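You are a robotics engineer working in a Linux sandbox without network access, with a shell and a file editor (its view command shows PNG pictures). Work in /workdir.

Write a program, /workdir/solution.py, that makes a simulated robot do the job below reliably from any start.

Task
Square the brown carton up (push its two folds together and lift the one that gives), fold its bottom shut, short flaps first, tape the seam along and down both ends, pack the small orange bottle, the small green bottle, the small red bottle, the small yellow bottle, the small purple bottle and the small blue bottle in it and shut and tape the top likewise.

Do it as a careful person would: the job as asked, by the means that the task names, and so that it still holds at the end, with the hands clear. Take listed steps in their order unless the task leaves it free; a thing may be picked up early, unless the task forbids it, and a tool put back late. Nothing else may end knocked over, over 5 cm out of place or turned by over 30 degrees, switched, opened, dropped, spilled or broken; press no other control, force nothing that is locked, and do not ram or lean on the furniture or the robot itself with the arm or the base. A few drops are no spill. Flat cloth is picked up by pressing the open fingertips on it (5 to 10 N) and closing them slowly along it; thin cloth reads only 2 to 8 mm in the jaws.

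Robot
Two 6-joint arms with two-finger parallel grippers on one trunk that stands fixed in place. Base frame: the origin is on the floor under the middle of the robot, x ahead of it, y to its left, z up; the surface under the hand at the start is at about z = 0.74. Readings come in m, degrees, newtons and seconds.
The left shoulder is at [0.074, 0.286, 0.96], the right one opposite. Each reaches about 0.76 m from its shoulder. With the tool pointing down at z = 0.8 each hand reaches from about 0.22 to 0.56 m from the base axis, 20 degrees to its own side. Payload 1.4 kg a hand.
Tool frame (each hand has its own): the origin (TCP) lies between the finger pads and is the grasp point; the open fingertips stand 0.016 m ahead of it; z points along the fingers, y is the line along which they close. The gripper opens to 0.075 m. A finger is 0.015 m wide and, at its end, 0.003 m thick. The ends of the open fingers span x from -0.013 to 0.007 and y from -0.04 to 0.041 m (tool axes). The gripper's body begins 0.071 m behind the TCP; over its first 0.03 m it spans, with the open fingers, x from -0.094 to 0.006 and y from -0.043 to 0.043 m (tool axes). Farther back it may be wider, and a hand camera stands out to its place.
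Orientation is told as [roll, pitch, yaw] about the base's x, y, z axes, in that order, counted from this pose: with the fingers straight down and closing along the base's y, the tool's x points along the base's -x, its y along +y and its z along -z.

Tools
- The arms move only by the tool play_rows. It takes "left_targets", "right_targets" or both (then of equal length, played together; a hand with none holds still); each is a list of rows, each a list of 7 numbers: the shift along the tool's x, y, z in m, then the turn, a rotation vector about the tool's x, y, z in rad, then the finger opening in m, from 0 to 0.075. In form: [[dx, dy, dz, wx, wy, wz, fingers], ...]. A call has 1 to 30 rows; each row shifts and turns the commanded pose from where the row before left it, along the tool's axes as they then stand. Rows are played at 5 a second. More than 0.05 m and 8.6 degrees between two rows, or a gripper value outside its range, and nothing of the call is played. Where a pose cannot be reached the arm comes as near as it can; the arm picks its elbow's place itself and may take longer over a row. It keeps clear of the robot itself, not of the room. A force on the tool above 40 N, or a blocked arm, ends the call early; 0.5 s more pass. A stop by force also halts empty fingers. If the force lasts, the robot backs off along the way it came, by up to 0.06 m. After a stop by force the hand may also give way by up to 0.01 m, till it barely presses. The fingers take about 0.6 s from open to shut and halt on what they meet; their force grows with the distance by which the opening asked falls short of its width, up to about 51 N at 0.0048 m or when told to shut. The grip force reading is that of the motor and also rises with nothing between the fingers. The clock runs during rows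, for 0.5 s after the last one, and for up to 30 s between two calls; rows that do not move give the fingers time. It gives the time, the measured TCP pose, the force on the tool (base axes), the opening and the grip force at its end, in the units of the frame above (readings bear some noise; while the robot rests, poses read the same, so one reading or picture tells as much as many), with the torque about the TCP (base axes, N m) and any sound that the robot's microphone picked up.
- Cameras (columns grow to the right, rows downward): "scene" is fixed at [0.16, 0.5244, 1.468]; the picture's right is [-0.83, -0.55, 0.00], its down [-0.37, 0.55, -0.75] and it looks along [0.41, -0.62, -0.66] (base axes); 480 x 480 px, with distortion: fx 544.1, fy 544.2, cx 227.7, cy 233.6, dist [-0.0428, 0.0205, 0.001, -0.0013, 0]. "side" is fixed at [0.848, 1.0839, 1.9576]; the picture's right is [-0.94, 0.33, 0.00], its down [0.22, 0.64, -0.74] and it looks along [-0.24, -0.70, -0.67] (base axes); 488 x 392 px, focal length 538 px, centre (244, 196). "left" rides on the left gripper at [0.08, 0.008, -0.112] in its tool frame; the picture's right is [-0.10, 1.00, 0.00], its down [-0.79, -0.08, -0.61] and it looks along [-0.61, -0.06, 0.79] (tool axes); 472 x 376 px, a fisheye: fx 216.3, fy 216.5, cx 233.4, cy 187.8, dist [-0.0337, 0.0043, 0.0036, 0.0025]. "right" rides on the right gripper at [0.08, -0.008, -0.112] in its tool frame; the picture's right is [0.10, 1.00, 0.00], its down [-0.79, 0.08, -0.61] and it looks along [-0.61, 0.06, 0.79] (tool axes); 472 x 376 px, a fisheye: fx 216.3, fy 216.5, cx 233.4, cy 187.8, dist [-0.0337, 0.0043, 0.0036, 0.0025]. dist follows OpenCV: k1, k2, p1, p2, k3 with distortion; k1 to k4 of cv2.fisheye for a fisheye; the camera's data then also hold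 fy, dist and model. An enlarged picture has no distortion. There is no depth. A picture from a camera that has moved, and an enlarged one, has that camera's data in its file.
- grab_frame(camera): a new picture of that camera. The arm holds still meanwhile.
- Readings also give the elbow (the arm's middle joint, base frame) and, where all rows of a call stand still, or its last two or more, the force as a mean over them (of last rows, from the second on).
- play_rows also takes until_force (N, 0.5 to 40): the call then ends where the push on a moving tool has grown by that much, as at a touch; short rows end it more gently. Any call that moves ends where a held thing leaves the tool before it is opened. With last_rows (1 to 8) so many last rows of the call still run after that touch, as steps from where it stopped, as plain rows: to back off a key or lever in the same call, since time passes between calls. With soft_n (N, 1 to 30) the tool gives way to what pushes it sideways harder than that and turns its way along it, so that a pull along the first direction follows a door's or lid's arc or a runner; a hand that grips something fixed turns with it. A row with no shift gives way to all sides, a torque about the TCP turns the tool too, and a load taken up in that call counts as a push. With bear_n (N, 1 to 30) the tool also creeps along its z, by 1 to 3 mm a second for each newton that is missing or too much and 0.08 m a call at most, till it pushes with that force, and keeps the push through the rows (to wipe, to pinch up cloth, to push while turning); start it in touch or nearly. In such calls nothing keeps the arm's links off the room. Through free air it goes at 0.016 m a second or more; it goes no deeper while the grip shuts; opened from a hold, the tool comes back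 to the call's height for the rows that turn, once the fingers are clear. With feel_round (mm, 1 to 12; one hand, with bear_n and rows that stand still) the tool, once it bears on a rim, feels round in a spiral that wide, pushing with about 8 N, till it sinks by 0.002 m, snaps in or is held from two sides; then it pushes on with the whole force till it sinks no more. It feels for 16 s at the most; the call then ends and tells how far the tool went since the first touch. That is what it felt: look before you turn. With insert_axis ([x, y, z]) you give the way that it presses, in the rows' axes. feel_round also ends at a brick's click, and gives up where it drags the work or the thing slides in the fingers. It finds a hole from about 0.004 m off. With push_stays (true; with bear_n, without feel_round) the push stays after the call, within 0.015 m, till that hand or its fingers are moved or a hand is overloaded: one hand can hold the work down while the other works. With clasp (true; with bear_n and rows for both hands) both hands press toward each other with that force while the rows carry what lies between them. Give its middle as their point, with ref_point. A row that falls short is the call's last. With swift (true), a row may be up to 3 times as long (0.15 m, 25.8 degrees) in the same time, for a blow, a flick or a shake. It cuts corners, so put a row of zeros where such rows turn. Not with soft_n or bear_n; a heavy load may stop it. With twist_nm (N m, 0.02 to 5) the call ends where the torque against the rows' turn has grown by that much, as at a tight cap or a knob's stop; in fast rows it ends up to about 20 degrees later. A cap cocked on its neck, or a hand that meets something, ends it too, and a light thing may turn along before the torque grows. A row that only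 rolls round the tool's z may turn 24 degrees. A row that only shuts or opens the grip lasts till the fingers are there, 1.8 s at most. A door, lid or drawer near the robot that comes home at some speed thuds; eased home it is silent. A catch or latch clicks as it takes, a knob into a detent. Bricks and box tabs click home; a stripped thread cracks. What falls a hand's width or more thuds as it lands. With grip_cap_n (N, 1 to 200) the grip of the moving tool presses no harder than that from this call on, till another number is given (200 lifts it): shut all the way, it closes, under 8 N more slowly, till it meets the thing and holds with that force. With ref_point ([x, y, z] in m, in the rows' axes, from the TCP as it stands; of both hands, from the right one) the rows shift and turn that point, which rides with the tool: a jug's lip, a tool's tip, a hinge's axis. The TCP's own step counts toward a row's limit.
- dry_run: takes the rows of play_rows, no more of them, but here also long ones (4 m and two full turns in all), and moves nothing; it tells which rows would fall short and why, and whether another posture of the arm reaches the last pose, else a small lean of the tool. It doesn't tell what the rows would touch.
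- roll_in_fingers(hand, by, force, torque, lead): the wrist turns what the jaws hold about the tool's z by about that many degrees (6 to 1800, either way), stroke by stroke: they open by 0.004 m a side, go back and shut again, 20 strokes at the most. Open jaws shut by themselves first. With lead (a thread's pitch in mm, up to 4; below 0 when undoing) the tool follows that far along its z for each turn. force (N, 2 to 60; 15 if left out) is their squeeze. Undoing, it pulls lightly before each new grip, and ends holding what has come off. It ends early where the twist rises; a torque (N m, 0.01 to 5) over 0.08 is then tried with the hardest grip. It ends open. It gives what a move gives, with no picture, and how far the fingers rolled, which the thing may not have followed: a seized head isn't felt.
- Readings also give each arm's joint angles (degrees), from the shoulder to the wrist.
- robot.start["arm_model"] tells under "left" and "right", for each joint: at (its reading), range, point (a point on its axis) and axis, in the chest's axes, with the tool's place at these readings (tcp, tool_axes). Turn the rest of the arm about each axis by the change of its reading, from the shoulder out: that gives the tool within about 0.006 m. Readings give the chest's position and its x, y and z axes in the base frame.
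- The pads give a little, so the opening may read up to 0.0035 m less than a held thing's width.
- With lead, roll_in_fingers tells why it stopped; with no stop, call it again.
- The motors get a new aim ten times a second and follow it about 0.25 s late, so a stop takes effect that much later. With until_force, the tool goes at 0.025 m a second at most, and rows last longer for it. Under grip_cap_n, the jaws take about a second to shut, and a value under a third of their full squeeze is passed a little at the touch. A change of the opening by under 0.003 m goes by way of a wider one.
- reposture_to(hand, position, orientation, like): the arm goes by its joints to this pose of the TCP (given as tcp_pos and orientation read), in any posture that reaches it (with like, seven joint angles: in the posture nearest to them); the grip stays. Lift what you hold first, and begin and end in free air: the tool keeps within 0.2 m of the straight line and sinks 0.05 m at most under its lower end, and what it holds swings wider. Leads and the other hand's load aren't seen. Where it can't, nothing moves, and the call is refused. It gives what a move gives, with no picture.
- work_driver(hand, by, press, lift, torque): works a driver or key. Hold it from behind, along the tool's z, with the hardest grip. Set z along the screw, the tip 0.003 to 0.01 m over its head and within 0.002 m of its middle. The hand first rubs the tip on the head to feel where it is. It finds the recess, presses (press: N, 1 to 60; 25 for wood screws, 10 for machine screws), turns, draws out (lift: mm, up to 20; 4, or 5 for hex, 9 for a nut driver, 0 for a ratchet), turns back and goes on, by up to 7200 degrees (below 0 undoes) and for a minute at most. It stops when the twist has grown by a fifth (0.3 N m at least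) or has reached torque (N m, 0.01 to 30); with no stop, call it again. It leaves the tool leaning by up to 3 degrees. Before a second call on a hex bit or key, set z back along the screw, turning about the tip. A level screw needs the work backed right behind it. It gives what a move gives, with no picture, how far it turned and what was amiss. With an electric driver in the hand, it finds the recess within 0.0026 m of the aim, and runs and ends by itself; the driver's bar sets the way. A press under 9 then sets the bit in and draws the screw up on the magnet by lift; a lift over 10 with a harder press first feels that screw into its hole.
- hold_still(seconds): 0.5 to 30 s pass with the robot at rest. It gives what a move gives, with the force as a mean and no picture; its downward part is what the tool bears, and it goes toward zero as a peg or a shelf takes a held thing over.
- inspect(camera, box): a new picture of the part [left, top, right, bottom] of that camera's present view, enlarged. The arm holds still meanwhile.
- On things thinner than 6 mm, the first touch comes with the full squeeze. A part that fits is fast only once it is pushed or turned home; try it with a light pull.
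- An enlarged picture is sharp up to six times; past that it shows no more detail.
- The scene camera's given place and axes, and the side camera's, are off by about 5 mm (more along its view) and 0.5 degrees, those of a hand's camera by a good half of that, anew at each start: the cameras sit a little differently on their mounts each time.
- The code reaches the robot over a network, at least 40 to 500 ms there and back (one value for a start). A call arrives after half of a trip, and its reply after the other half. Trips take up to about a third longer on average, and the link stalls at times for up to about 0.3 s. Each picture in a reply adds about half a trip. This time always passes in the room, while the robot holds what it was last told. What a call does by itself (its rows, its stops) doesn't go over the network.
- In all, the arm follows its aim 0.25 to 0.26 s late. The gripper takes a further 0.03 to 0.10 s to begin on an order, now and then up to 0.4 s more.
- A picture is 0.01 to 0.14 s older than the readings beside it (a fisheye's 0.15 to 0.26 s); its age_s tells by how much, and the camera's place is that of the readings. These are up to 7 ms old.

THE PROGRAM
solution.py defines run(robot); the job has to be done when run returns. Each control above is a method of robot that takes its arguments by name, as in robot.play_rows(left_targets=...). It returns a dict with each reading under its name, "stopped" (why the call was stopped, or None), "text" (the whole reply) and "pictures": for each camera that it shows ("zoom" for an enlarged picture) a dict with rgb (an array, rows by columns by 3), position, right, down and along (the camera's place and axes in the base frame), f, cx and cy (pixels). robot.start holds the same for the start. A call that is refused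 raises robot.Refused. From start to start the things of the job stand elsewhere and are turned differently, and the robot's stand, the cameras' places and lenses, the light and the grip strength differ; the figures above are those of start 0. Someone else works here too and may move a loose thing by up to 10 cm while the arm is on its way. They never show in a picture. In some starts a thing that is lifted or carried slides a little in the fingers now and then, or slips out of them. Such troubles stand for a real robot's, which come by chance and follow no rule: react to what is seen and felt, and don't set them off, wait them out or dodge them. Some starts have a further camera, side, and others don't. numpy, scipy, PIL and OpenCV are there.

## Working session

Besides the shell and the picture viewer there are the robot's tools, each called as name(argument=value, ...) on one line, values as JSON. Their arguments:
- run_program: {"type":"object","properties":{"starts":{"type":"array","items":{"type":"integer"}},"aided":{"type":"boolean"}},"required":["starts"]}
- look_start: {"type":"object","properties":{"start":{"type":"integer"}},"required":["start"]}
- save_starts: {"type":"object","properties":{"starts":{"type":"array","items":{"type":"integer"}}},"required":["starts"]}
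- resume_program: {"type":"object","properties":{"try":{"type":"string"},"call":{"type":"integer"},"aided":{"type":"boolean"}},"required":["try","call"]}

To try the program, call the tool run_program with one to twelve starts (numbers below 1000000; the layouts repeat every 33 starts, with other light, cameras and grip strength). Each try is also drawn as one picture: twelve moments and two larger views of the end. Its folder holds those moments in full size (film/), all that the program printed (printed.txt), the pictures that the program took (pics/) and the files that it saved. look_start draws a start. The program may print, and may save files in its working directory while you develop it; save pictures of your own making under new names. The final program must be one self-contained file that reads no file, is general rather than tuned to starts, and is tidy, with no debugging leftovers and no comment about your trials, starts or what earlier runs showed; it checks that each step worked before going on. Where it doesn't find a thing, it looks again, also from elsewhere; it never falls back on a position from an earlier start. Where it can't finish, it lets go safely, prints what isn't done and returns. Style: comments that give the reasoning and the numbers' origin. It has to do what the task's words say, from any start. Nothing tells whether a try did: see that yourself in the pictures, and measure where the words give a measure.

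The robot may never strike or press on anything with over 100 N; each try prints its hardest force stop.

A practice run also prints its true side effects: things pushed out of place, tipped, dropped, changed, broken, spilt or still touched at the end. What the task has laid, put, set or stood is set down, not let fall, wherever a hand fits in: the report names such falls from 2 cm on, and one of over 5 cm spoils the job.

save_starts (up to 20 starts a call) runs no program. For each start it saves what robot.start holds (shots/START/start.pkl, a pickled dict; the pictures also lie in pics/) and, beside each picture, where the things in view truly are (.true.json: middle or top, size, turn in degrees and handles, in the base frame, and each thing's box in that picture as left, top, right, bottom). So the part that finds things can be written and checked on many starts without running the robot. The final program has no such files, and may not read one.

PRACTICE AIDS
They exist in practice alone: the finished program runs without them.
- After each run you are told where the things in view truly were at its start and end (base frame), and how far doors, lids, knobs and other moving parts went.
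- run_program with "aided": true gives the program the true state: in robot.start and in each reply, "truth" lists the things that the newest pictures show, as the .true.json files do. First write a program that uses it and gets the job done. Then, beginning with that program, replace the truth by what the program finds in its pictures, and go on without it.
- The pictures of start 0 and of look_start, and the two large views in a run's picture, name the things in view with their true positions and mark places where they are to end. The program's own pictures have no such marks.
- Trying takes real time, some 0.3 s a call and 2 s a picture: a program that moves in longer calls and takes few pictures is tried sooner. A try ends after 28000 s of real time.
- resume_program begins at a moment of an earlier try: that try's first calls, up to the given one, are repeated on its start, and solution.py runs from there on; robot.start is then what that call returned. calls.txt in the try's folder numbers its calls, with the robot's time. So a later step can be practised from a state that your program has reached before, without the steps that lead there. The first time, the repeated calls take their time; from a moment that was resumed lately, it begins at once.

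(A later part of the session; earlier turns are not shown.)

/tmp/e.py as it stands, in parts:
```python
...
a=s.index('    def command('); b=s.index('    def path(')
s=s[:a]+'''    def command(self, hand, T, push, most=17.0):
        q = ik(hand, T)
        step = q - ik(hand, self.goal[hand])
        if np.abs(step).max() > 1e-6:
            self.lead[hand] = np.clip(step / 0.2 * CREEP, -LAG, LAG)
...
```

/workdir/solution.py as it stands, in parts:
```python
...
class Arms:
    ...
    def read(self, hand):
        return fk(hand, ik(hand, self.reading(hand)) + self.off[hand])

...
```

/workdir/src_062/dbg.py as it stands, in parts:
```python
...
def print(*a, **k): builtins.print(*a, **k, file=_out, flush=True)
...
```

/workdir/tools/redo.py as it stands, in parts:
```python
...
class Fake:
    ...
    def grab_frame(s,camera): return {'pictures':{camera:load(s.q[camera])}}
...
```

```bash
cd /workdir; sed -n 1,400p src/job1.py | grep -v '# DBG'
```

```text
def check(ok, otherwise):
    if not ok:
        raise Trouble(otherwise)


def reach(hand, p):
    return np.hypot(p[0] - 0.06, p[1] - 0.3 * SIDE[hand])


def aimed(hand, p, lean, turn=0.0):
    return at(p, reaching(hand, p, lean, turn))


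def backed(T, by):
    return T @ pose(-by * Z)


def rests(eye):
    """At rest the left arm is out of the sight of the scene camera at eye, which stands to the left, and the right hand overlooks the bottles."""
    sight = np.linspace(eye, grid((0.3, 0.55), (-0.1, 0.15), 0.8), 40).reshape(-1, 3), 0.0
    left = [aimed("left", vec(0.06 + 0.27 * cosd(a), 0.3 + 0.27 * sind(a), 0.98), 15) for a in (68, 85, 100)]
    return {"left": max(left, key=lambda T: min(apart(body("left", T), sight), -0.015)), "right": aimed("right", vec(0.29, -0.38, 0.98), 12, 25)}


def rest(A, *hands):
    for hand in hands:
        A.travel(hand, A.rests[hand], OPEN)


def peer(A, hand, p, normal):
    """Brings a hand's camera to where it sees p ahead of its fingers, from 0.22 m and from the side that normal points to."""
    free, chance, best = A.freedom(hand, OPEN), np.random.default_rng(0), (-9, ik(hand, A.goal[hand]))
    for _ in range(2500):
        q = best[1] + chance.normal(size=6) * chance.choice((2, 6, 20))
        T = fk(hand, q)
        d = apply(T, EYE) - p
        x, y, z = -unit(d) @ T[:3, :3]
        merit = min(unit(d) @ normal, 0.65) + 3 * min(0.15 - abs(x + 0.17), 0.55 - abs(y), z, 0) - 2 * abs(np.linalg.norm(d) - 0.22)
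        if merit > best[0] and T[2, 3] > TABLE + 0.14 and free(T).min() > 0.035:
            best = merit, q
    A.travel(hand, fk(hand, best[1]), OPEN)


def overlook(A, S, hand, y, lean=20):
    """Holds the hand's camera over the table. It looks 37 degrees ahead of the fingers, so only an upright hand sees the near edge."""
    T, free = at(vec(min(S.edge + 0.08, 0.4) + 0.002 * lean, y, 0.94), tool(lean, 0, 100 * (y - 0.3 * SIDE[hand]))), A.freedom(hand, OPEN)
    places = [shifted(T, d) for d in grid(0, SIDE[hand] * vec(0, 0.06, 0.12), (0, 0.04, 0.08))]
    A.travel(hand, max(places, key=lambda T: min(free(T).min(), 0.02)), OPEN)


def lookouts(A, S, hand, ys):
    """Yields the cameras to look with: the scene camera and the hand's, again and again from other places."""
    yield from (hand, "scene")
    for y, lean in zip(ys, (3, 30, 30, 3)):
        overlook(A, S, hand, y, lean)
        yield from (hand, "scene")


def flat(S):
    """Where the flat carton lies: on the table under the middle of its lower long wall, x toward the farther fold."""
    return S.rim @ inv(FLAT)


def lies_flat(S):
    return S.angles[0] < 45 and S.rim[2, 2] < 0.5


def slotted(S, cam, x):
    """How plainly a picture shows dark slots between the flat carton's upper flaps, at x."""
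    P = grid(x + np.linspace(-0.01, 0.01, 21), np.outer((-1, 1), np.linspace(0.07, 0.108, 8)).ravel(), 0.009)
    light, card = (sample(cam[k], project(cam, apply(flat(S), P)).reshape(21, -1, 2)) for k in ("light", "card"))
    shown = card.mean(0) > 0.6
    across = light @ shown / (shown.sum() + 2)
    return np.median(across) - across.min()


def find_flat(A, S):
    for hand, y in (("right", -0.15), ("left", 0.15), ("right", -0.05)):
        overlook(A, S, hand, y)
        S.rim, S.angles = pose(TABLE * Z, rot(Z, -90)) @ FLAT, np.r_[2, np.zeros(8)]
        # The outline is nearly the same a quarter turn on, and quite the same half a turn on. The slots lie 0.11 m from one fold only.
        for name in (hand, "scene"):
            S.find(S.view(name))
            S.maybe += [(turned(S.rim, apply(flat(S), WIDE * X), Z, a), S.angles) for a in (0, 90)]
        with contextlib.suppress(Trouble):
            if sum(slotted(S, cam, 0.082) - slotted(S, cam, 0.028) for cam in S.look("scene", hand, shift=2, angles=np.zeros(5)).values()) > 0:
                S.rim = turned(S.rim, apply(flat(S), WIDE * X), Z, 180)
            return
        rest(A, hand)
    raise Trouble("the carton is not to be seen")


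def find_gun(A, S):
    for name in lookouts(A, S, "left", (0.3, 0.4, 0.15, 0.1)):
        S.gun = gun_in(S.view(name))
        if S.gun is not None:
            return
    raise Trouble("the tape gun is not to be seen")


def spot_bottles(S, cam):
    """Notes the bottles that a picture shows standing on the table. Away from its known place, a bottle's colour has to be plain."""
    others = gun_solids(S.gun) + ([] if lies_flat(S) else S.solids())
    found = [(cap, size, shares) for cap, size, shares in bottles_in(cam) if S.edge - 0.01 < cap[0] < S.edge + 0.45 and
             (cam.get("model") != "fisheye" or np.linalg.norm(cap - cam["position"]) < 0.42) and room((cap[None] - 0.09 * Z, 0), others) > 0.008]
    score = np.zeros((len(found), len(HUES)))
    for i, (cap, size, shares) in enumerate(found):
        for k, colour in enumerate(HUES):
            if colour in S.bottles:
                way = np.linalg.norm(cap - S.bottles[colour])
                score[i, k] = 1 + shares[k] if way < 0.035 else shares[k] * (1 - 2 * abs(size - 1)) * (way < 0.13) - 0.5
            elif colour not in S.packed and colour not in S.fallen:
                score[i, k] = shares[k] * (1 - 2 * abs(size - 1))
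    seen = {list(HUES)[k]: found[i][:2] for i, k in zip(*linear_sum_assignment(score.clip(0), maximize=True)) if score[i, k] > 0.1}
    S.bottles.update({colour: level(cap) + CAP_LEVEL * Z for colour, (cap, _) in seen.items()})
    return {colour: cap for colour, (cap, _) in seen.items()}


def spot_fallen(S, cams, colour, low, high):
    others = [[bottle_solid(cap)] for cap in S.bottles.values()] + ([] if lies_flat(S) else [S.solids()])
    score, M = lying_in(cams, colour, low, high, others)
    # In plain view a bottle scores over 0.6; of several views, it may be hidden in most.
    if score > (0.53 if len(cams) == 1 else 0.2):
        S.fallen[colour] = M


def find_bottles(A, S):
    """Finds every bottle that is not yet packed, and stands up those that have fallen."""
    def missing():
        return [colour for colour in HUES if colour not in {**S.bottles, **S.fallen, **S.packed}]

    for _ in range(12):
        cams = []
        for name in lookouts(A, S, "right", (-0.33, -0.28, -0.1, -0.12)):
            cams.append(S.view(name))
            spot_bottles(S, cams[-1])
            if not missing():
                break
        # A bottle that stands with its cap half hidden looks much like one that lies, so those are looked for last.
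        for colour in missing():
            spot_fallen(S, cams[::2] + cams[1::6], colour, (S.edge, -0.6, -180), (S.edge + 0.45, 0.12, 180))
        check(not missing(), "the %s bottle is not to be seen" % " and the ".join(missing()))
        if not S.fallen:
            return
        raise_bottle(A, S, min(S.fallen, key=lambda colour: reach("right", S.fallen[colour][:3, 3])))
    raise Trouble("a fallen bottle does not come up")


def survey(A, S):
    A.rests = rests(np.asarray(S.picture("scene")["position"]))
    for hand in HANDS:
        # These two pictures only serve to find the camera's place on the hand.
        S.picture(hand)
        rest(A, hand)
        S.picture(hand)
    S.edge = table_edge(S.view("scene"))
    find_flat(A, S)
    overlook(A, S, "left", 0.27)
    S.edge = table_edge(S.look(*CAMERAS, angles=np.zeros(5))["scene"]) if not MOCK else S.edge
    find_gun(A, S)
    find_bottles(A, S)


def work_place(S):
    """The rim's level pose while the carton stands: well on the table, and where both wrists keep 15 degrees from their limits."""
    return blend(pose(vec(0.415, 0.02, 0), rot(Z, -155)), pose(vec(0.47, -0.014, 0), rot(Z, -158)), ramp(S.edge, 0.32, 0.4))


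def pressing(hand, p):
    """A fingertip on p, as upright as the reach allows."""
    return aimed(hand, p, np.interp(reach(hand, p), (0.42, 0.62), (10, 35)))


def drags(S):
    """The ways on which the flat carton's middle is dragged to lie before the robot, bottom flaps toward it, 50 degrees at a time."""
    start, beside = flat(S) @ pose(WIDE * X), S.gun[1, 3] - 0.085
    end, turn = vec(max(0.48, S.edge + 0.145), np.clip(beside - 0.14, -0.015, 0.075), TABLE), wrap(-88 - yaw_of(start))
    if abs(turn) < 10 and np.abs(end - start[:3, 3]).max() < 0.022:
        return []
    way, count = [], 1 + int(abs(turn) / 50)
    for s in np.linspace(0, 1, 12 * count + 1):
        M = pose(start[:3, 3] + s * (end - start[:3, 3]), rot(Z, yaw_of(start) + s * turn))
        # Its corners swing out as it turns, and have to pass the gun.
        over = apply(M, grid((-0.135, 0.135), (-0.118, 0.118), 0))[:, 1].max() - beside
        way.append(shifted(M, -np.clip(over, 0, 0.2 * min(s, 1 - s)) * Y))
    return [way[12 * k:12 * k + 13] for k in range(count)]


def dragging(hand, way):
    spot = way[len(way) // 2][1, :3] * SIDE[hand] * 0.085 + 0.01 * Z
    return [pressing(hand, apply(M, spot)) for M in way]


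def lay_ready(A, S):
    for _ in range(6):
        if not drags(S):
            return
        for hand in HANDS:
            A.travel(hand, shifted(dragging(hand, drags(S)[0])[0], 0.05 * Z), 0)
        S.look(*HANDS, angles=np.zeros(5))
        for way in drags(S)[:1]:
            poses = {hand: dragging(hand, way) for hand in HANDS}
            A.both(*(shifted(poses[hand][0], 0.02 * Z) for hand in HANDS), speed=0.08)
            A.both(*(poses[hand][0] for hand in HANDS), (-5 * Z, -5 * Z), speed=0.04)
            # The pads grip the card twice as well as the card grips the table, which holds back with half the push.
            A.play({hand: [(b, 0, 2.5 * unit(apply(b, TIP) - apply(a, TIP) + 1e-6) - 5 * Z) for a, b in zip(p, p[1:])] for hand, p in poses.items()})
            A.ease_off(*HANDS)
            A.both(*(shifted(A.goal[hand], 0.06 * Z) for hand in HANDS), speed=0.08)
            S.rim = way[-1] @ inv(way[0]) @ S.rim
            S.look(*CAMERAS, shift=2.5, turn=12, angles=np.zeros(5))
    raise Trouble("the flat carton does not come along")


# The point of the tool that goes to the middle of a bottle's cap: the fingertips then reach just past the cap.
CAP_GRIP = vec(0, 0, 0.009)


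def cap_grip(A, cap, leans):
    """The roomiest grip on a cap, as straight from the shoulder as may be. leans tells for each lean how much room counts."""
    free = A.freedom("right", 0.06)
    grips = [(at(cap, reaching("right", cap, lean, turn), CAP_GRIP), most) for lean, most in leans.items() for turn in (0, 20, -20, 45, -45)]
    rooms = [min(most, *((free(U) * vec(1, 1, 1, 0.3)).min() for U in (T, hover(T), shifted(T, 0.02 * Z)))) for T, most in grips]
    return grips[np.argmax(rooms)][0]


def hover(T):
    return shifted(backed(T, 0.05), 0.015 * Z)


def grip_bottle(A, S, colour, foot, T):
    """Grips the bottle at the pose foot with the tool at T, and lifts it. Returns the tool's pose as seen from the foot, or None after a miss."""
    A.move("right", backed(T, 0.035), speed=0.08)
    A.settle("right")
    A.move("right", T, speed=0.05)
    A.settle("right", 0.003)
    hold = inv(foot) @ A.read("right")
    if 0.024 < A.fingers("right", 0) < 0.045 or MOCK:
        # The closing fingers have drawn the bottle to their middle.
        hold = hold @ pose(apply(inv(hold), hold[2, 3] * Z)[1] * Y)
        S.taken["right"] = colour, foot[:3, 3], T
        A.carry("right", np.c_[apply(inv(hold), grid(0, 0, (0.02, 0.045, 0.07))), np.full(3, 0.024)], weight=1.0, middle=apply(inv(hold), 0.045 * Z))
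        S.bottles.pop(colour, None)
        A.move("right", shifted(T, 0.025 * Z), speed=0.06)
        return hold
    A.fingers("right", 0.065)
    A.move("right", hover(T))
    return None


def take_bottle(A, S, colour, leans):
    """Takes a standing bottle by its cap. Fingers that shut on nothing have most likely passed over it, so they go deeper then."""
    deeper = 0.0
    for again in range(6):
        if colour not in S.bottles:
            find_bottles(A, S)
        guess = S.bottles.pop(colour)
        T = cap_grip(A, guess, leans)
        S.bottles[colour] = guess
        A.travel("right", backed(hover(T), 0.03 * (again % 2)), 0.07)
        cap = spot_bottles(S, S.view("right")).get(colour)
        if cap is None:
            del S.bottles[colour]
        elif np.linalg.norm(cap - guess) < 0.035 and (again or margin("right", hover(shifted(T, cap - guess))) > 4):
            hold = grip_bottle(A, S, colour, pose(vec(*cap[:2], TABLE)), backed(shifted(T, cap - guess), -deeper))
            if hold is not None:
                return hold
            deeper = min(deeper + 0.005, 0.01)
    raise Trouble("the %s bottle could not be gripped" % colour)


def set_bottle(A, T, opening, slack=1.0):
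    A.move("right", T, push=-3.5 * Z, speed=0.03)
    check(A.miss("right")[2] > -slack, "the bottle does not go down")
    A.load["right"] = 0.0, NONE
    A.ease_off("right")
    A.fingers("right", opening)
    A.carry("right")


def stand_bottle(A, S, colour, foot, T):
    """Stands the held bottle on the point foot of the table, where the tool's pose T puts it."""
    A.travel("right", shifted(T, 0.025 * Z))
    A.settle("right", 0.004)
    set_bottle(A, T, 0.065)
    S.bottles[colour] = level(foot) + CAP_LEVEL * Z
    A.move("right", hover(A.goal["right"]), speed=0.08)
    if colour not in spot_bottles(S, S.view("right")):
        A.move("right", hover(A.goal["right"]), speed=0.08)
        overlook(A, S, "right", foot[1])
        del S.bottles[colour]


def busy(S):
    """Balls that cover what the carton and the right hand sweep below the height of the caps."""
    balls = [(apply(work_place(S), [vec(0, 0.05, TABLE)]), [0.158])]
    if lies_flat(S):
        ways = drags(S)
        last = ways[-1][-1] if ways else flat(S) @ pose(WIDE * X)
        sheet = grid(np.linspace(-0.135, 0.135, 8), np.linspace(-0.118, 0.118, 7), 0.05)
        grip = grid(np.linspace(0.05, 0.25, 6), np.linspace(-0.19, -0.07, 4), 0.05)
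        balls += [(P, np.zeros(len(P))) for P in [apply(last, grip)] + [apply(M, sheet) for M in sum(ways, [last])]]
        balls += [body("right", T) for way in ways for T in dragging("right", way)[::3]]
    return [np.concatenate(part) for part in zip(*balls)]


def spare(swept, p):
    """How far a bottle at p is from being in the way, or too far off to be gripped from above."""
    return min(room(swept, [bottle_solid(p)]), 0.565 - reach("right", p))


def free_spot(A, S, holds, turns, wide, for_good=False):
    """The best pose on the table for a bottle that needs so wide a gap to the others, and that the tool has to hold in each of holds."""
    swept, carton, free, origin = busy(S), S.solids(), A.freedom("right", 0.06), A.tip("right")

    def merit(P):
        foot = P[:3, 3]
        aside = np.clip(spare(swept, foot) - 0.015, -1 if for_good else 0.01, 0.025)
        least = min(aside, room((foot[None], wide - ROUND), carton), *(np.linalg.norm(level(cap - foot)) - wide for cap in S.bottles.values()))
        rooms = [(free(shifted(P @ hold, 0.025 * Z)) * vec(1, 1, 1, 0.5)).min() for hold in holds] if least > 0 else [least - 1]
        return min(least, *rooms) - 0.02 * np.linalg.norm(foot - origin)

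    feet = grid(S.edge + np.arange(0.05, 0.33, 0.015), np.arange(-0.42, 0, 0.015), TABLE)
    best = max((pose(p, rot(Z, bearing("right", p) + turn - atan2d(*holds[0][1::-1, 2]))) for p in feet for turn in turns), key=merit)
    return best


def make_room(A, S):
    """Stands those bottles aside that are in the way."""
    swept = busy(S)
    for _ in range(9):
        amiss = [colour for colour, cap in S.bottles.items() if spare(swept, cap) < (0.022 if lies_flat(S) and colour not in S.moved else 0.004)]
        if not amiss:
            return
        colour = min(amiss, key=lambda c: reach("right", S.bottles[c]))
        hold = take_bottle(A, S, colour, dict.fromkeys((20, 30, 40, 50, 60), 0.02))
        P = free_spot(A, S, [hold], (0, 30, -30), 0.055, for_good=True)
        stand_bottle(A, S, colour, P[:3, 3], P @ hold)
        S.moved.append(colour)
        if colour not in S.bottles:
            find_bottles(A, S)
    raise Trouble("there is no room for the bottles")


def body_grip(lean, flip, aside=0):
    """The tool's pose on a lying bottle's body, with the wrist leaning toward the cap. Leaning aside adds reach, till a finger meets the table."""
    return at(vec(-0.008, 0, ROUND + abs(aside) / 7000), rot(X, aside) @ rot(Y, lean) @ rot(Z, flip) @ DOWN, 0.005 * Z)


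def raise_bottle(A, S, colour):
    """Stands a fallen bottle up. That takes a grip from the cap's side; where the arm does not get there, it first lays the bottle better."""
    guess, free = S.fallen.pop(colour), A.freedom("right", 0.06)

    def over(T):
        return shifted(backed(T, 0.06), 0.08 * Z)

    def merit(grip):
        T = guess @ body_grip(*grip)
        return min(0.012, *((free(U) * vec(1, 1, 1, 0.5)).min() for U in (shifted(T, 0.005 * Z), hover(T), over(T)))) + 0.007 * (grip[0] > 30)

    lean, flip, aside = best = max(grid((45, 36, 56, 15, -5, -20, -35, -50), (0, 180), (0, 14, -14, 26, -26)), key=merit)
    grip, S.fallen[colour], near = body_grip(lean, flip, aside), guess, np.r_[guess[:2, 3], yaw_of(guess)]
    check(merit(best) > -0.025, "the hand does not get to the fallen %s bottle" % colour)
    A.travel("right", over(guess @ grip), 0.06 if aside else 0.07)
    del S.fallen[colour]
    cam = S.view("right")
    if colour not in spot_bottles(S, cam):
        spot_fallen(S, [cam], colour, near - (0.04, 0.04, 35), near + (0.04, 0.04, 35))
    if colour not in S.fallen or (gap(S.fallen[colour], guess) > vec(0.025, 15)).any():
        return
    M, turns = S.fallen.pop(colour), (0, 40, -40, 70, -70, 95, -95)
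    laid = None if lean > 30 else free_spot(A, S, [grip, body_grip(45, 180), over(body_grip(45, 180))], turns, 0.09) @ grip
    hold = grip_bottle(A, S, colour, M @ pose(vec(-TALL / 2, 0, ROUND), rot(Y, 90)), M @ grip)
    if hold is None:
        return
    if laid is None:
        P = free_spot(A, S, [hold], turns, 0.07)
        stand_bottle(A, S, colour, P[:3, 3], P @ hold)
    else:
        A.travel("right", shifted(laid, 0.025 * Z))
        set_bottle(A, laid, 0.06)
        A.move("right", hover(A.goal["right"]), speed=0.05)
        S.fallen[colour] = laid @ inv(grip)


def sweep_flap(A, S):
    """One stroke of the left fingertip, which takes the flap by its edge and over the top while the right one pins the carton."""
    def scoop(p):
        return at(p, flat(S)[:3, :3] @ rot(X, 28) @ rot(Y, -15) @ DOWN)

    def places(up):
        angle = -S.angles[RIGHT]
```

```bash
cd /workdir; head -3 runs/062_start2013/calls.txt | cut -c1-400; awk -F'[ :\t]' '$1>=768 && $1<=858' runs/062_start2013/calls.txt | cut -c1-220; python3 - <<E
from PIL import Image
import os
d='runs/062_start2013/pics/'
fs=['770_scene','771_right','776_left','848_left','852_scene','853_right']
ims=[Image.open(d+f+'.png').convert('RGB').resize((480,420)) for f in fs]
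M=Image.new('RGB',(1440,840))
for i,im in enumerate(ims): M.paste(im,(480*(i%3),420*(i//3)))
M.save('v/a.png')
E
```

```text
1 0.1 s grab_frame
2 0.3 s grab_frame
3 1.1 s reposture_to
768 1204.2 s play_rows
769 1206.9 s play_rows
770 1207.7 s play_rows
771 1209.3 s play_rows
772 1212.3 s play_rows
773 1213.3 s play_rows
774 1214.6 s play_rows
775 1215.8 s play_rows
776 1217.9 s play_rows
777 1219.1 s play_rows
778 1220.6 s play_rows
779 1221.8 s play_rows
780 1223.6 s play_rows
781 1224.8 s play_rows
782 1226.0 s play_rows
783 1228.1 s play_rows
784 1229.3 s play_rows
785 1230.5 s play_rows
786 1231.8 s play_rows
787 1233.2 s play_rows
788 1235.2 s play_rows
789 1237.2 s play_rows
790 1239.3 s play_rows
791 1240.9 s play_rows
792 1242.5 s play_rows
793 1244.3 s play_rows
794 1246.3 s play_rows
795 1251.4 s play_rows
796 1259.4 s play_rows
797 1260.7 s play_rows
798 1261.7 s play_rows
799 1262.7 s play_rows
800 1263.5 s play_rows
801 1265.5 s play_rows
802 1266.3 s play_rows
803 1267.3 s play_rows
804 1270.2 s play_rows
805 1270.2 s grab_frame
806 1278.7 s play_rows
807 1281.7 s play_rows
808 1283.9 s play_rows
809 1284.0 s grab_frame
810 1284.1 s grab_frame
811 1285.3 s grab_frame
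812 1286.2 s play_rows
813 1288.0 s play_rows
814 1289.8 s play_rows
815 1292.9 s play_rows
816 1296.5 s play_rows
817 1296.6 s grab_frame
818 1303.8 s play_rows
819 1308.0 s play_rows
820 1308.1 s grab_frame
821 1308.2 s grab_frame
822 1308.5 s grab_frame
823 1309.0 s grab_frame
824 1309.4 s grab_frame
825 1309.7 s grab_frame
826 1316.4 s play_rows
827 1320.8 s play_rows
828 1320.9 s grab_frame
829 1321.1 s grab_frame
830 1329.5 s play_rows
831 1330.7 s play_rows
832 1367.3 s play_rows
833 1370.7 s play_rows
834 1370.8 s dry_run
835 1371.9 s play_rows
836 1372.0 s dry_run
837 1372.8 s play_rows
838 1373.0 s dry_run
839 1374.1 s play_rows
840 1374.2 s dry_run
841 1376.0 s play_rows
842 1376.9 s play_rows
843 1378.7 s play_rows
844 1380.3 s play_rows
845 1381.2 s reposture_to
846 1389.2 s play_rows
847 1390.0 s play_rows
848 1390.8 s reposture_to
849 1409.0 s dry_run
850 1409.1 s dry_run
851 1409.3 s dry_run
852 1409.4 s dry_run
853 1409.6 s dry_run
854 1409.8 s dry_run
855 1409.9 s dry_run
856 1413.3 s play_rows
857 1413.4 s grab_frame
858 1415.0 s reposture_to
```

View /workdir/v/a.png

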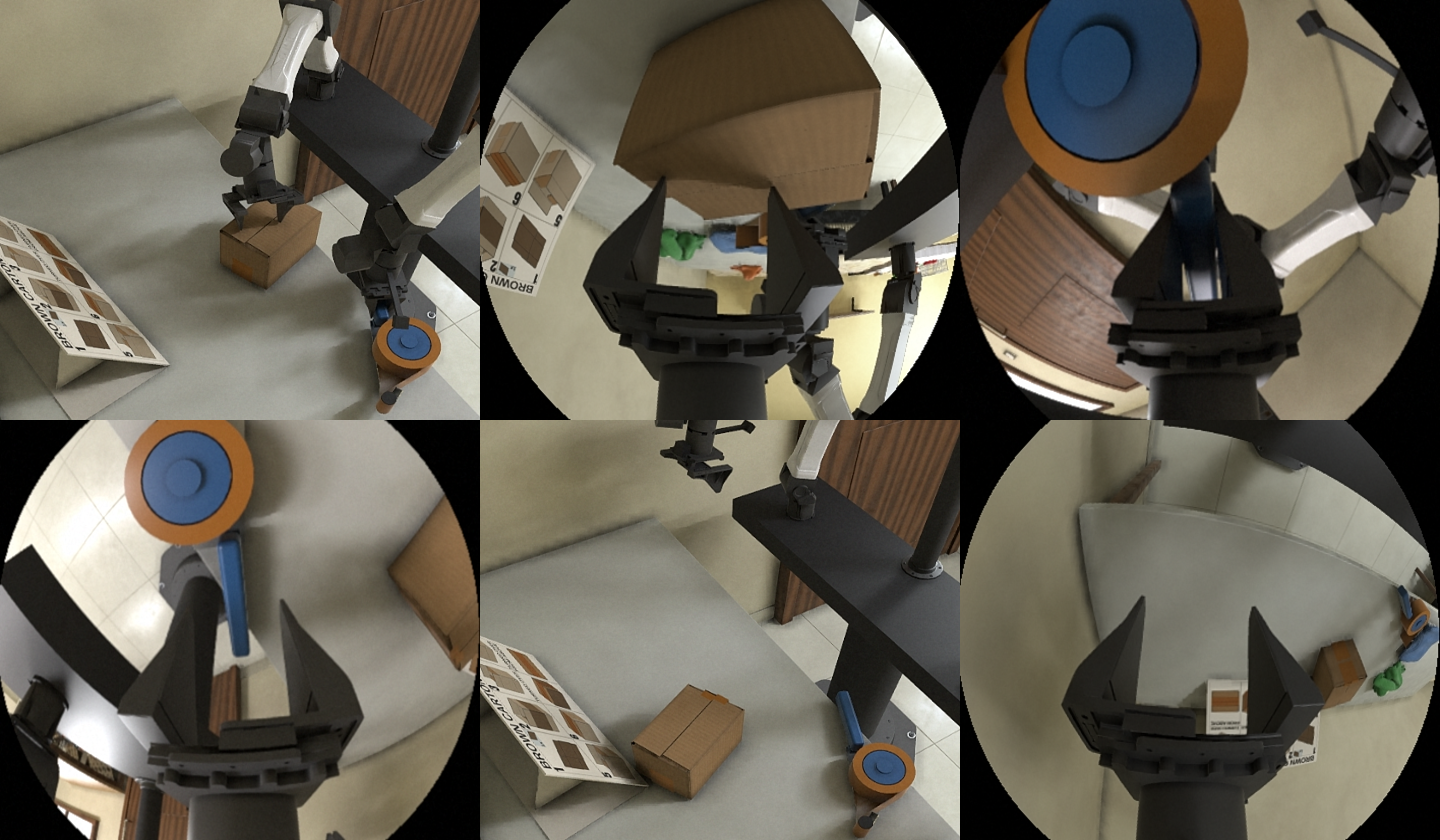

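```bash
cd /workdir; awk '$1>=722 && $1<=770' runs/062_start2013/calls.txt | awk '{printf "%s %s %s | ", $1,$2,substr($4,1,4)}'; echo; cat src/dbg.py src/devrun.py; cat tools/dev
```

```text
722 1134.9 grab | 723 1137.1 play | 724 1137.9 play | 725 1139.9 play | 726 1141.2 play | 727 1141.3 grab | 728 1143.2 play | 729 1143.3 grab | 730 1143.5 grab | 731 1149.6 dry_ | 732 1156.2 play | 733 1156.2 dry_ | 734 1157.9 play | 735 1158.0 grab | 736 1158.2 dry_ | 737 1160.0 play | 738 1160.1 dry_ | 739 1160.9 play | 740 1161.0 dry_ | 741 1161.7 play | 742 1161.8 dry_ | 743 1162.8 play | 744 1162.9 dry_ | 745 1163.7 play | 746 1163.8 dry_ | 747 1164.6 play | 748 1164.7 dry_ | 749 1166.3 play | 750 1168.3 play | 751 1170.6 play | 752 1170.8 dry_ | 753 1173.8 play | 754 1173.9 dry_ | 755 1176.5 play | 756 1177.9 play | 757 1178.0 dry_ | 758 1180.0 play | 759 1181.6 play | 760 1181.7 dry_ | 761 1183.5 play | 762 1184.5 dry_ | 763 1186.7 play | 764 1186.8 dry_ | 765 1191.4 play | 766 1195.2 play | 767 1199.9 play | 768 1204.2 play | 769 1206.9 play | 770 1207.7 play | 


# ---- practice helpers ----
import pickle, time
np.set_printoptions(precision=4, suppress=True, linewidth=200)
TRUTH = {}
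def truth(r):
    for t in r.get('truth', []): TRUTH.pop(t['name'], None); TRUTH[t['name']] = t
    return {t['name']: t for t in r.get('truth', [])}
def zoom(robot, cam, P, half=0.15):
    c = robot.start['pictures'].get(cam) if cam in ('scene', 'side') else None
    if c is None:
        c = CAMS.get(cam) if cam in ('scene', 'side') else None
    if c is None:
        c = CAMS[cam] = robot.grab_frame(camera=cam)['pictures'][cam]
    q = project(c, P); h = c['f'] * half / np.linalg.norm(np.asarray(P) - c['position'])
    H, W = c['rgb'].shape[:2]
    q = np.clip(q, h, [W - h, H - h])
    r = robot.inspect(camera=cam, box=[int(max(q[0] - h, 0)), int(max(q[1] - h, 0)), int(min(q[0] + h, W)), int(min(q[1] + h, H))])
    return r
CAMS = {}
def state(A, tag='', hands=HANDS, r=None):
    t = TRUTH
    s = '%s #%d' % (tag, A.robot.n)
    for h in hands:
        e = -A.miss(h) * 1000
        w = np.degrees(rotvec(A.read(h)[:3, :3] @ A.goal[h][:3, :3].T))
        s += ' | %s e(%.0f %.0f %.0f; %.0f %.0f %.0f) F(%.1f %.1f %.1f) w%.1f' % (h[0], *e, *w, *A.force(h), A.width(h) * 1000)
    c = truth(A.last).get('brown carton')
    if c: s += ' | C %s y%.0f t%.0f' % (c['centre'], c.get('yaw', 999), c.get('tilt', 999))
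    for n, v in sorted(truth(A.last).items()):
        if 'wall' in n and ' W' not in s: s += ' W%.0f' % (180 - v['now'] if 'back' in n else v['now'])
        if 'flap' in n and abs(v['now']) > 2: s += ' %s%.0f' % (''.join(w[0] for w in n.split()[2:]).replace('bf', 'B').replace('tf', 'T'), v['now'])
    g = t.get('blue tape gun')
    if g and abs(g['centre'][2] - 0.769) > 0.001: s += ' | G %s y%.0f t%.0f' % (g['centre'], g['yaw'], g['tilt'])
    for l in A.last['text'].split('\n'):
        if not l.startswith(('left_', 'right_', 'chest', 'time_s', 'stop', 'left hand out', 'right hand out')) and 'joints allow' not in l: s += '\n      > ' + l
    print(s)
import os
RUNNO = int(os.path.basename(os.getcwd()).split('_')[0]) if '/runs/' in os.getcwd() else 0
STARTNO = int(os.getcwd().split('start')[-1].split('_')[0]) if RUNNO else 0
VAR = STARTNO // 33 % 4
class Logged:
    def __init__(s, robot):
        s.r = robot; s.start = robot.start; s.Refused = robot.Refused; s.f = open('log.pkl', 'wb'); s.A = s.S = None; s.n = 0; s.stage = None
    def __getattr__(s, name):
        def call(**k):
            r = getattr(s.r, name)(**k); s.n += 1
            truth(r)
            pickle.dump(dict(name=name, args=k, n=s.n, wall=time.time(), stage=s.stage, reply={a: b for a, b in r.items() if a != 'pictures'}, arms=s.A and {k: v for k, v in vars(s.A).items() if k not in ('robot', 'last', 'things')}, truth=TRUTH, sight=s.S and {k: v for k, v in vars(s.S).items() if k not in ('arms', 'views')}), s.f); s.f.flush()
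            return r
        return call
def begin(robot):
    import json, glob
    for f in glob.glob('/workdir/shots/%d/pics/*.true.json' % (STARTNO % 33)): truth({'truth': json.load(open(f))['things']})
    robot = Logged(robot); truth(robot.start); robot.A = Arms(robot); robot.S = Sight(robot.A); first = None
    if robot.start['time_s'] > 0:
        for p in sorted(glob.glob('/workdir/runs/*_start%d/marks.pkl' % STARTNO)):
            for l in pickle.load(open(p, 'rb')):
                if abs(l['time'] - robot.start['time_s']) < 2.5 and np.abs(np.subtract(l['pos'], robot.start['left_tcp_pos'] + robot.start['right_tcp_pos'])).max() < 0.004:
                    vars(robot.A).update(l['arms']); TRUTH.update(l['truth']); vars(robot.S).update(l['sight']); robot.A.heard = ''; robot.S.packed = robot.S.packed if isinstance(robot.S.packed, dict) else dict.fromkeys(robot.S.packed, NONE); robot.n = l['n']; first = l['stage']
        for p in sorted(glob.glob('/workdir/runs/*_start%d/marks.pkl' % STARTNO))[::-1] if not first else ():
            f = open(p.replace('marks', 'log'), 'rb')
            while not first:
                try: l = pickle.load(f)
                except Exception: break
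                r = l['reply']
                if 'left_tcp_pos' in r and abs(r['time_s'] - robot.start['time_s']) < 2.5 and np.abs(np.subtract(r['left_tcp_pos'] + r['right_tcp_pos'], robot.start['left_tcp_pos'] + robot.start['right_tcp_pos'])).max() < 0.004:
                    vars(robot.A).update(l['arms']); TRUTH.update(l['truth']); vars(robot.S).update(l['sight']); robot.n = l['n']; robot.A.rebase(*HANDS)
                    first = [m for m in pickle.load(open(p, 'rb')) if m['n'] <= l['n']][-1]['stage'] + '!'
        assert first, 'no mark'
        robot.A.rests = rests(np.asarray(robot.S.picture('scene')['position']))
        if '!' in first: let_go(robot.A, robot.S); worked(take_stock, robot.A, robot.S)
    return robot, robot.A, robot.S, first
MARKS = []
def mark(A, stage):
    import copy
    r = A.robot; A.last = r.hold_still(seconds=0.5)
    MARKS.append(copy.deepcopy(dict(n=r.n, stage=stage, time=A.last['time_s'], pos=list(A.last['left_tcp_pos']) + list(A.last['right_tcp_pos']), truth=TRUTH,
        arms={k: v for k, v in vars(A).items() if k not in ('robot', 'last', 'things')}, sight={k: v for k, v in vars(r.S).items() if k != 'arms'})))
    pickle.dump(MARKS, open('marks.pkl', 'wb')); print('== %s @%d t=%.0f' % (stage, r.n, A.last['time_s']))
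def spotted(S, name, cam, seen):
    print('  spot#%d %s' % (S.arms.robot.n, name), *['%s(%.0f %.0f; %.2f)' % (c[0], *(p - TRUTH['small %s bottle' % c]['centre'])[:2] * 1000, s) for c, (p, s) in seen.items() if 'small %s bottle' % c in TRUTH])
import sys, builtins
_out = open('out.txt', 'w') if RUNNO else sys.stdout
def print(*a, **k): builtins.print(*a, **k, file=_out, flush=True)
MOCK = False

def skew(): return ([90] + [180 - v['now'] if 'back' in n else v['now'] for n, v in TRUTH.items() if 'wall' in n])[-1]
def rim():
    c = TRUTH['brown carton']; R = rot(Z, c['yaw']); w = skew()
    return pose(c['centre'] + R @ vec(0.055 * cosd(w), 0.0018 + 0.055 * sind(w), 0.0625), R)
def report(S, cams, good):
    W = S.solids(); c = TRUTH.get('brown carton', dict(centre=NONE, yaw=0)); T = min((W[6][0], W[9][0]), key=lambda T: np.linalg.norm(T[:3, 3] - c['centre']))
    print('  look#%d %s q%s K(%.3f %.3f %.3f; %.0f) %s err(%.0f %.0f %.0f; %.0f)' % (S.arms.robot.n, ''.join(n[0] for n in cams), np.round(good, 2), *S.rim[:3, 3], atan2d(S.rim[1, 0], S.rim[0, 0]), ' '.join('%.0f' % a for a in S.angles), *(T[:3, 3] - c['centre']) * 1000, wrap(2 * (atan2d(T[1, 0], T[0, 0]) - c['yaw'])) / 2),
          *[S.arms.off[n].round(1) for n in cams if n in HANDS])
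    s = np.linspace(-1, 1, 9); o = np.ones(9); P = np.vstack([np.c_[s, -o, o], np.c_[o, -o, -s], np.c_[-s, -o, -o], np.c_[-o, -o, s]])
    for n, cam in cams.items():
        cam = S.corrected(n, cam); im = cam['rgb'][:, :, ::-1].copy()
        for T, h in W: cv2.polylines(im, [((project(cam, apply(T, P * h)) - .5) * 16).astype(np.int32)], True, (0, 255, 0), 1, cv2.LINE_AA, 4)
        cv2.imwrite('L%03d_%s.png' % (S.arms.robot.n, n), cv2.addWeighted(im, 0.45, cam['rgb'][:, :, ::-1].copy(), 0.55, 0))
def viewpoint(A, hand, P, normal, n=1500):
    rng = np.random.default_rng(1); free = A.freedom(hand, 0.075); best = (-9, ik(hand, A.goal[hand]))
    for i in range(n):
        q = np.clip(best[1] + rng.normal(size=6) * rng.choice([5, 15, 40]), *LIMITS.T); T = fk(hand, q); d = apply(T, vec(0.08, 0, -0.112)) - P
        v = -unit(d) @ T[:3, :3]
        s = min(unit(d) @ normal, 0.75) + 3 * min(v @ vec(-0.2, 0, 0.98) - 0.85, 0) - 2 * abs(np.linalg.norm(d) - 0.2)
        if s > best[0] and free(T).min() > 0.03: best = s, q
    return fk(hand, best[1])
def folded(S, flap, end):
    if MOCK: return
    which = 'top' if S.packed else 'bottom'
    a = sorted(v['now'] for n, v in TRUTH.items() if which + ' flap' in n and (('left' in n or 'right' in n) == (flap < 3)))
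    if 'truth' in S.arms.last and a[flap % 2] < end - 22: raise Trouble('TRUE flap %d at %s' % (flap, a))
def stowed(S):
    print('   packed', *['%s(%.0f %.0f %.0f; t%.0f)' % (n.split()[1][0], *apply(inv(S.rim), v['centre']) * 1000, v.get('tilt', 0)) for n, v in TRUTH.items() if 'bottle' in n and np.abs(apply(inv(S.rim), v['centre'])[:2]).max() < 0.08])
def troubled(A):
    state(A, 'end')
    if not MOCK: zoom(A.robot, 'scene', vec(0.42, 0.03, 0.82), 0.22); A.robot.grab_frame(camera='left'); A.robot.grab_frame(camera='right')


def run(robot):
    robot, A, S, first = begin(robot)
    names = ['%d%s' % (i, s.__name__) for i, (_, s) in enumerate(STEPS)]
    try:
        for name, (_, step) in list(zip(names, STEPS))[int(''.join(c for c in first if c.isdigit())) if first else 0:STOP]:
            mark(A, name)
            if not achieved(step, A, S): print('GAVE UP'); return
            if 990 <= STARTNO < 1980: return topple(A, S)
        mark(A, '%dnext' % min(STOP, len(STEPS)))
    except Exception as t:
        import traceback; print('CRASH', traceback.format_exc()); troubled(A)
def topple(A, S):
    """Practice for raise_bottle: lets bottles go, tilted, a little above the table."""
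    r = np.random.default_rng(STARTNO)
    for colour in sorted(HUES, key=lambda c: reach('right', S.bottles[c]))[1:4]:
        mark(A, '0topple'); take_bottle(A, S, colour, dict.fromkeys((40,), 0.02)); free = A.freedom('right', 0.04); T = shifted(A.goal['right'], 0.04 * Z); T0 = T
        T = max((pose(vec(.06 + .59 * cosd(b), -.3 + .59 * sind(b), T[2, 3]), rot(Z, b - bearing('right', T[:3, 3])) @ T[:3, :3]) for b in range(-8, 35, 3)), key=lambda T: min(free(T)[:3])); A.travel('right', T)
        U = max((turned(T, T[:3, 3], rot(Z, bearing('right', T[:3, 3]) + r.uniform(-30, 30) + 180 * r.integers(2)) @ X, 40) for _ in range(5)), key=lambda U: min(free(U).min(), 0.015))
        A.move('right', [T, U]); A.fingers('right', 0.06); A.carry('right'); A.robot.hold_still(seconds=2); rest(A, 'right')
        if not achieved(find_bottles, A, S): print('GAVE UP'); return
STOP = 99
#!/bin/bash
# dev [STOP]: build the practice program
cd /workdir; sed -i "s/^STOP = .*/STOP = ${1:-99}/" src/devrun.py; tools/mk base.py see.py dbg.py job1.py job2.py devrun.py
```

```bash
cd /workdir; sed -n '/^class Arms/,$p' src/base.py | grep -v '# DBG'
```

```text
class Arms:
    def __init__(self, robot):
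        self.robot = robot
        self.last = robot.start if "left_tcp_pos" in robot.start else robot.hold_still(seconds=0.5)
        self.cmd, self.goal, self.push, self.lead, self.trim = {}, {}, {}, {}, {}
        self.grip = {h: OPEN if self.width(h) > 0.07 else 0.0 for h in HANDS}
        self.things, self.heard, self.stale, self.rests = list, "", set(), {}
        self.sag = {h: np.zeros(6) for h in HANDS}
        self.off = {h: np.zeros(6) for h in HANDS}
        self.load = {h: (0.0, NONE) for h in HANDS}
        self.point = {h: TIP for h in HANDS}
        self.held = {h: np.zeros((0, 4)) for h in HANDS}
        self.rebase(*HANDS)

    def rebase(self, *hands):
        for h in hands:
            self.cmd[h], self.goal[h] = self.reading(h), self.read(h)
            self.push[h], self.trim[h], self.lead[h] = NONE, NONE, np.zeros(6)
        self.stale.update(hands)

    def anchor(self, hand):
        """Rows are steps from the commanded pose, which is not told, and which a stop changes. This sets it to where the hand is."""
        self.stale.discard(hand)
        here, (position, orientation, joints) = self.reading(hand), (self.last[hand + k] for k in ("_tcp_pos", "_orientation", "_joint angles"))
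        with contextlib.suppress(self.robot.Refused):
            self.last, self.cmd[hand] = self.robot.reposture_to(hand=hand, position=position, orientation=orientation, like=joints), here

    def reading(self, hand):
        return pose(self.last[hand + "_tcp_pos"], Rotation.from_euler("xyz", self.last[hand + "_orientation"], degrees=True).as_matrix() @ DOWN)

    def read(self, hand):
        return fk(hand, ik(hand, self.reading(hand)) + self.off[hand])

    def correct(self, hand, off):
        """Takes a new estimate of how far the joints truly are from their readings; the arm stays where it is."""
        self.goal[hand] = fk(hand, ik(hand, self.goal[hand]) + off - self.off[hand])
        self.off[hand] = off

    def tip(self, hand):
        return apply(self.read(hand), self.point[hand])

    def miss(self, hand):
        return apply(self.goal[hand], self.point[hand]) - self.tip(hand)

    def width(self, hand):
        return self.last[hand + "_grip_width"]

    def force(self, hand):
        return np.array(self.last.get(hand + "_mean force", self.last[hand + "_ft_force"]))

    def command(self, hand, T, push, most=17.0):
        q = ik(hand, T)
        step = q - ik(hand, self.goal[hand])
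        if np.abs(step).max() > 1e-6:
            self.lead[hand] = np.clip(step / 0.2 * CREEP, -LAG, LAG)
        self.goal[hand], self.push[hand] = T, push
        weight, middle = self.load[hand]
        torque = jacobian(hand, q, self.point[hand]).T @ push + jacobian(hand, q, middle)[2] * weight
        aim, ahead = ik(hand, shifted(T, self.trim[hand])) - self.off[hand], self.lead[hand] + self.sag[hand] + np.degrees(torque / STIFF)
        # A tool that stays 20 degrees behind its command is taken for blocked.
        twist = gap(fk(hand, aim), fk(hand, aim + ahead))[1]
        return fk(hand, np.clip(aim + ahead * most / max(twist, most), *LIMITS.T))

    def parted(self, aims, least):
        """The aims, moved till they have the least gaps to the other arm and to the robot's body, and the gaps that they have."""
        for _ in range(4):
            balls = {h: body(h, aims.get(h, self.cmd[h]), self.grip[h]) for h in HANDS}
            gaps, moves = np.ones(2), {h: NONE for h in aims}
            for h in aims:
                P, radii = balls[h]
                stand = np.vstack([P.clip(T[:3, 3] - half, T[:3, 3] + half) for T, half in FIXED[1:3]]), 0.0
                for k, (Q, others) in enumerate((balls[HANDS[h == "left"]], stand)):
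                    d = np.linalg.norm(P[:, None] - Q, axis=2) - radii[:, None] - others
                    i, j = np.unravel_index(d.argmin(), d.shape)
                    gaps[k] = min(gaps[k], d[i, j])
                    moves[h] = moves[h] + unit(P[i] - Q[j] + 1e-6) * max(least[k] - d[i, j], 0) / (1 if k else len(aims))
            if (gaps > least - 0.001).all():
                break
            aims = {h: shifted(T, moves[h]) for h, T in aims.items()}
        return aims, gaps

    def rows(self, steps, least):
        """The rows for as many steps as fit into one call, the commands at their end, the step of each row, and the least gaps."""
        rows, cmd, owners, nearest = {h + "_targets": [] for h in steps[0][0]}, dict(self.cmd), [], 1.0
        for i, (aims, openings) in enumerate(steps):
            aims, gaps = self.parted(aims, least)
            parts = 1 + int(max((gap(cmd[h], aims[h]) / vec(0.049, 8.5)).max() for h in aims))
            if parts + len(owners) > 30:
                break
            owners, nearest = owners + [i] * parts, np.minimum(nearest, gaps)
            for h in aims:
                for T in [blend(cmd[h], aims[h], (k + 1) / parts) for k in range(parts)]:
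                    D, cmd[h] = inv(cmd[h]) @ T, T
                    rows[h + "_targets"].append([float(a) for a in (*D[:3, 3], *rotvec(D[:3, :3]), openings[h])])
        return rows, cmd, owners, nearest

    def eased(self, hand, path):
        """Draws a long last row out, so that the arm does not swing past its end and stick there."""
        before, (T, opening, push) = path[-2][0] if len(path) > 1 else self.goal[hand], path[-1]
        step = np.abs(ik(hand, T) - ik(hand, before)).max()
        shares = (0.5, 0.78, 0.92, 1) if step > 2.5 else (0.55, 0.85, 1) if step > 0.8 else (1,)
        return path[:-1] + [(blend(before, T, s), opening, push) for s in shares]

    def play(self, paths, twist=17.0):
        """paths: {hand: [(pose, opening, push), ...]}, one entry a row."""
        paths, steps, done, least = {h: self.eased(h, p) for h, p in paths.items()}, [], 0, vec(-0.008, 0.002)
        for i in range(max(map(len, paths.values()))):
            row = {h: path[min(i, len(path) - 1)] for h, path in paths.items()}
            self.grip.update({h: opening for h, (_, opening, _) in row.items()})
            steps.append(({h: self.command(h, T, push, twist) for h, (T, _, push) in row.items()}, dict(self.grip)))
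        while done < len(steps):
            rows, cmd, owners, nearest = self.rows(steps[done:], least)
            # The robot keeps the commanded poses clear of itself, though a hand that presses never gets to its own.
            answer = self.robot.dry_run(**rows)["text"] if nearest.min() < 0.05 else ""
            met = np.array(["other arm" in answer, "robot's body" in answer]) & (least < 0.05)
            if met.any():
                least = np.where(met, np.maximum(least, nearest) + 0.006, least)
                continue
            self.last, self.cmd = self.robot.play_rows(**rows), cmd
            self.heard += "".join(re.findall(r"\brip\b|\bsnap\b", " ".join(re.findall("heard.*", self.last["text"]))))
            stop = self.last["stopped"]
            if stop or "out of reach" in self.last["text"]:
                self.stale.update(HANDS)
            if stop:
                # A stop takes the push off both hands. One that presses may be taken for blocked, and then goes on more gently.
                row = re.search(r"row (\d+).*blocked", stop)
                if row and twist > 13 and any(self.push[h].any() for h in paths):
                    self.cmd, done = {h: self.reading(h) for h in HANDS}, done + owners[int(row.group(1)) - 1]
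                    later = {h: paths.get(h, [])[done:] or [(self.goal[h], self.grip[h], self.push[h])] for h in HANDS}
                    return self.play({h: [(*p[0][:2], s * p[0][2]) for s in (0.4, 0.7)] + p for h, p in later.items()}, twist - 2)
                self.rebase(*HANDS)
                raise Trouble(stop.split("): ")[-1].split(";")[0])
            if any(float(m) > 0.015 or float(deg) > 8 for m, deg in re.findall(r"short by ([\d.]+) m and ([\d.]+)", self.last["text"])):
                pushes = dict(self.push)
                self.rebase(*paths)
                self.cmd.update({h: self.command(h, self.goal[h], pushes[h]) for h in paths})
                raise Trouble("a pose was out of reach")
            done += owners[-1] + 1

    def path(self, hand, goals=None, grip=None, push=NONE, speed=0.15, spin=40.0):
        T, poses, F = self.goal[hand], [], pose(self.point[hand])
        for G in [T] if goals is None else [goals] if isinstance(goals, np.ndarray) else goals:
            d, a = gap(T, G)
            n = 1 + int(max(d / (0.2 * speed), a / (0.2 * spin), 0 if poses else np.linalg.norm(push - self.push[hand]) / 3))
            poses += [blend(T @ F, G @ F, (i + 1) / n) @ inv(F) for i in range(n)]
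            T = G
        pushes = np.linspace(self.push[hand], push, len(poses) + 1)[1:]
        return [(T, self.grip[hand] if grip is None else grip, f) for T, f in zip(poses, pushes)]

    def freedom(self, hand, opening):
        """A function that tells how far a pose is from the things, from the other arm and from the joints' limits."""
        other = HANDS[hand == "left"]
        # A hand that presses is commanded well beyond its true place, and the robot guards the commanded place too.
        arm = [np.concatenate(both) for both in zip(*(body(other, T[other], self.grip[other], self.held[other]) for T in (self.goal, self.cmd)))]
        things = self.things()

        def free(T):
            balls = body(hand, T, opening, self.held[hand])
            return vec(room(balls, things), room(balls, FIXED), apart(balls, arm) - 0.01, margin(hand, T) / 250)

        return free

    def travel(self, hand, G, grip=None):
        """Goes to G through free air, by a short detour that keeps clear of the things and the other arm."""
        if hand in self.stale:
            self.anchor(hand)
        S, self.trim[hand] = self.goal[hand], NONE
        self.grip[hand] = min(self.grip[hand], OPEN if grip is None else grip)
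        free = self.freedom(hand, self.grip[hand])
        ends, chance = [(T, free(T) - 0.003) for T in (S, G)], np.random.default_rng(0)
        first, last = ik(hand, S), ik(hand, G)

        def way(via):
            stops = [first, *via, last]
            return [fk(hand, q) for a, b in zip(stops, stops[1:]) for q in np.linspace(a, b, int(1.99 + np.abs((a - b) / STRIDE).max()))[1:]] or [G]

        def cost(via, bound):
            length, lack = np.linalg.norm(np.diff([first, *via, last], axis=0) / STRIDE, axis=1).sum(), 0.0
            for T in sorted(way(via), key=lambda T: chance.random()):
                # Close to the two ends no more room is asked for than they have themselves.
                lack = max(lack, (np.min([f + 0.25 * gap(T, E)[0] for E, f in ends], axis=0).clip(max=0.025) - free(T)).max())
                if length + 5000 * lack > bound:
                    break
            return length + 5000 * lack, lack, via

        def exits(T):
            ways = [ik(hand, shifted(T, d)) for d in (NONE, -0.06 * T[:3, 2], 0.06 * Z, 0.13 * Z, 0.1 * Z - 0.06 * T[:3, 2])]
            return [(q, q - vec(outward, 0, 0, 0, 0, 0)) for outward in (0, 25, 50) for q in ways]

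        best = (1e9,)
        for via in [p + q[::-1] for p in exits(S) for q in exits(G)]:
            best = min(best, cost(np.array(via), best[0]), key=lambda c: c[0])
        for n in range(600):
            if best[1] < n * 1e-5:
                break
            best = min(best, cost(best[2] + chance.normal(size=6) * STRIDE * chance.choice((0.5, 1.5, 4)) * chance.choice(2, (4, 1)), best[0]), key=lambda c: c[0])
        rows = [(T, self.grip[hand], NONE) for T in way(best[2])]
        self.play({hand: rows if grip is None else self.eased(hand, rows) + [(G, grip, NONE)]})
        self.learn(hand)

    def move(self, hand, goals=None, **how):
        return self.play({hand: self.path(hand, goals, **how)})

    def both(self, left, right, pushes=(NONE, NONE), grips=(None, None), **how):
        return self.play({h: self.path(h, G, g, f, **how) for h, G, g, f in zip(HANDS, (left, right), grips, pushes)})

    def follow(self, paths, *steered, normal=NONE):
        """Plays the paths, then adds to the steered hands' aim what they have stayed short of it, except along normal."""
        self.play(paths)
        for h in steered:
            trim = self.trim[h] + 0.7 * self.miss(h)
            self.trim[h] = np.clip(trim - (trim @ normal) * normal, -0.025, 0.025)

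    def fingers(self, hand, opening):
        self.play({hand: [(self.goal[hand], opening, self.push[hand])]})
        return self.width(hand)

    def ease_off(self, *hands):
        """Takes the push off where the hand is: a fingertip that is lifted while it still sticks drags the carton along."""
        for h in hands:
            self.goal[h], self.trim[h] = shifted(self.goal[h], -self.miss(h)), NONE
        self.play({h: self.path(h) for h in hands})

    def carry(self, hand, balls=np.zeros((0, 4)), point=TIP, weight=0.0, middle=NONE):
        """Notes what the hand holds (nothing, if nothing is given), in the tool's axes."""
        self.held[hand], self.point[hand], self.load[hand] = balls, point, (weight, middle)

    def behind(self, hand):
        return ik(hand, self.goal[hand]) - ik(hand, self.read(hand))

    def learn(self, hand):
        """After a move through free air: what the joints have stayed off their goal is their sag in this posture."""
        # Sag and friction leave 2 degrees. Twice that means that the robot has cut a row short, as it does near its limits.
        if np.abs(self.behind(hand)).max() > 4:
            self.anchor(hand)
            self.fingers(hand, self.grip[hand])
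        self.sag[hand] = np.clip(self.sag[hand] + 0.7 * self.behind(hand), -3, 3)

    def settle(self, hand, within=0.002):
        for slack in (1, 1, 1, 2, 2):
            self.learn(hand)
            if np.linalg.norm(self.miss(hand)) < slack * within:
                return
            e = self.behind(hand)
            self.lead[hand] = np.where(np.abs(e) > 0.15 * vec(1, 1, 1, 2, 2, 4), 0.85 * np.sign(e) * LAG, 0.5 * self.lead[hand])
            self.fingers(hand, self.grip[hand])
```

```bash
cd /workdir; cp solution.py /workdir/final_062.py; cat > tools/peek.py <<'E'
import numpy as np
def run(robot):
    r = robot.hold_still(seconds=0.5)
    print(r['text'])
    for cam in ('scene','left','right','side'):
        try: r = robot.grab_frame(camera=cam)
        except Exception as e: print(e); continue
        if cam == 'scene':
            for t in r.get('truth', []):
                if any(k in t['name'] for k in ('carton','gun','bottle')): print({k: v for k, v in t.items() if k in ('name','centre','yaw','tilt','now')})
    robot.inspect(camera='scene', box=[150,130,400,380])
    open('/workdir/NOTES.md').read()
E
cp tools/peek.py solution.py
```

```text
(no output)
```

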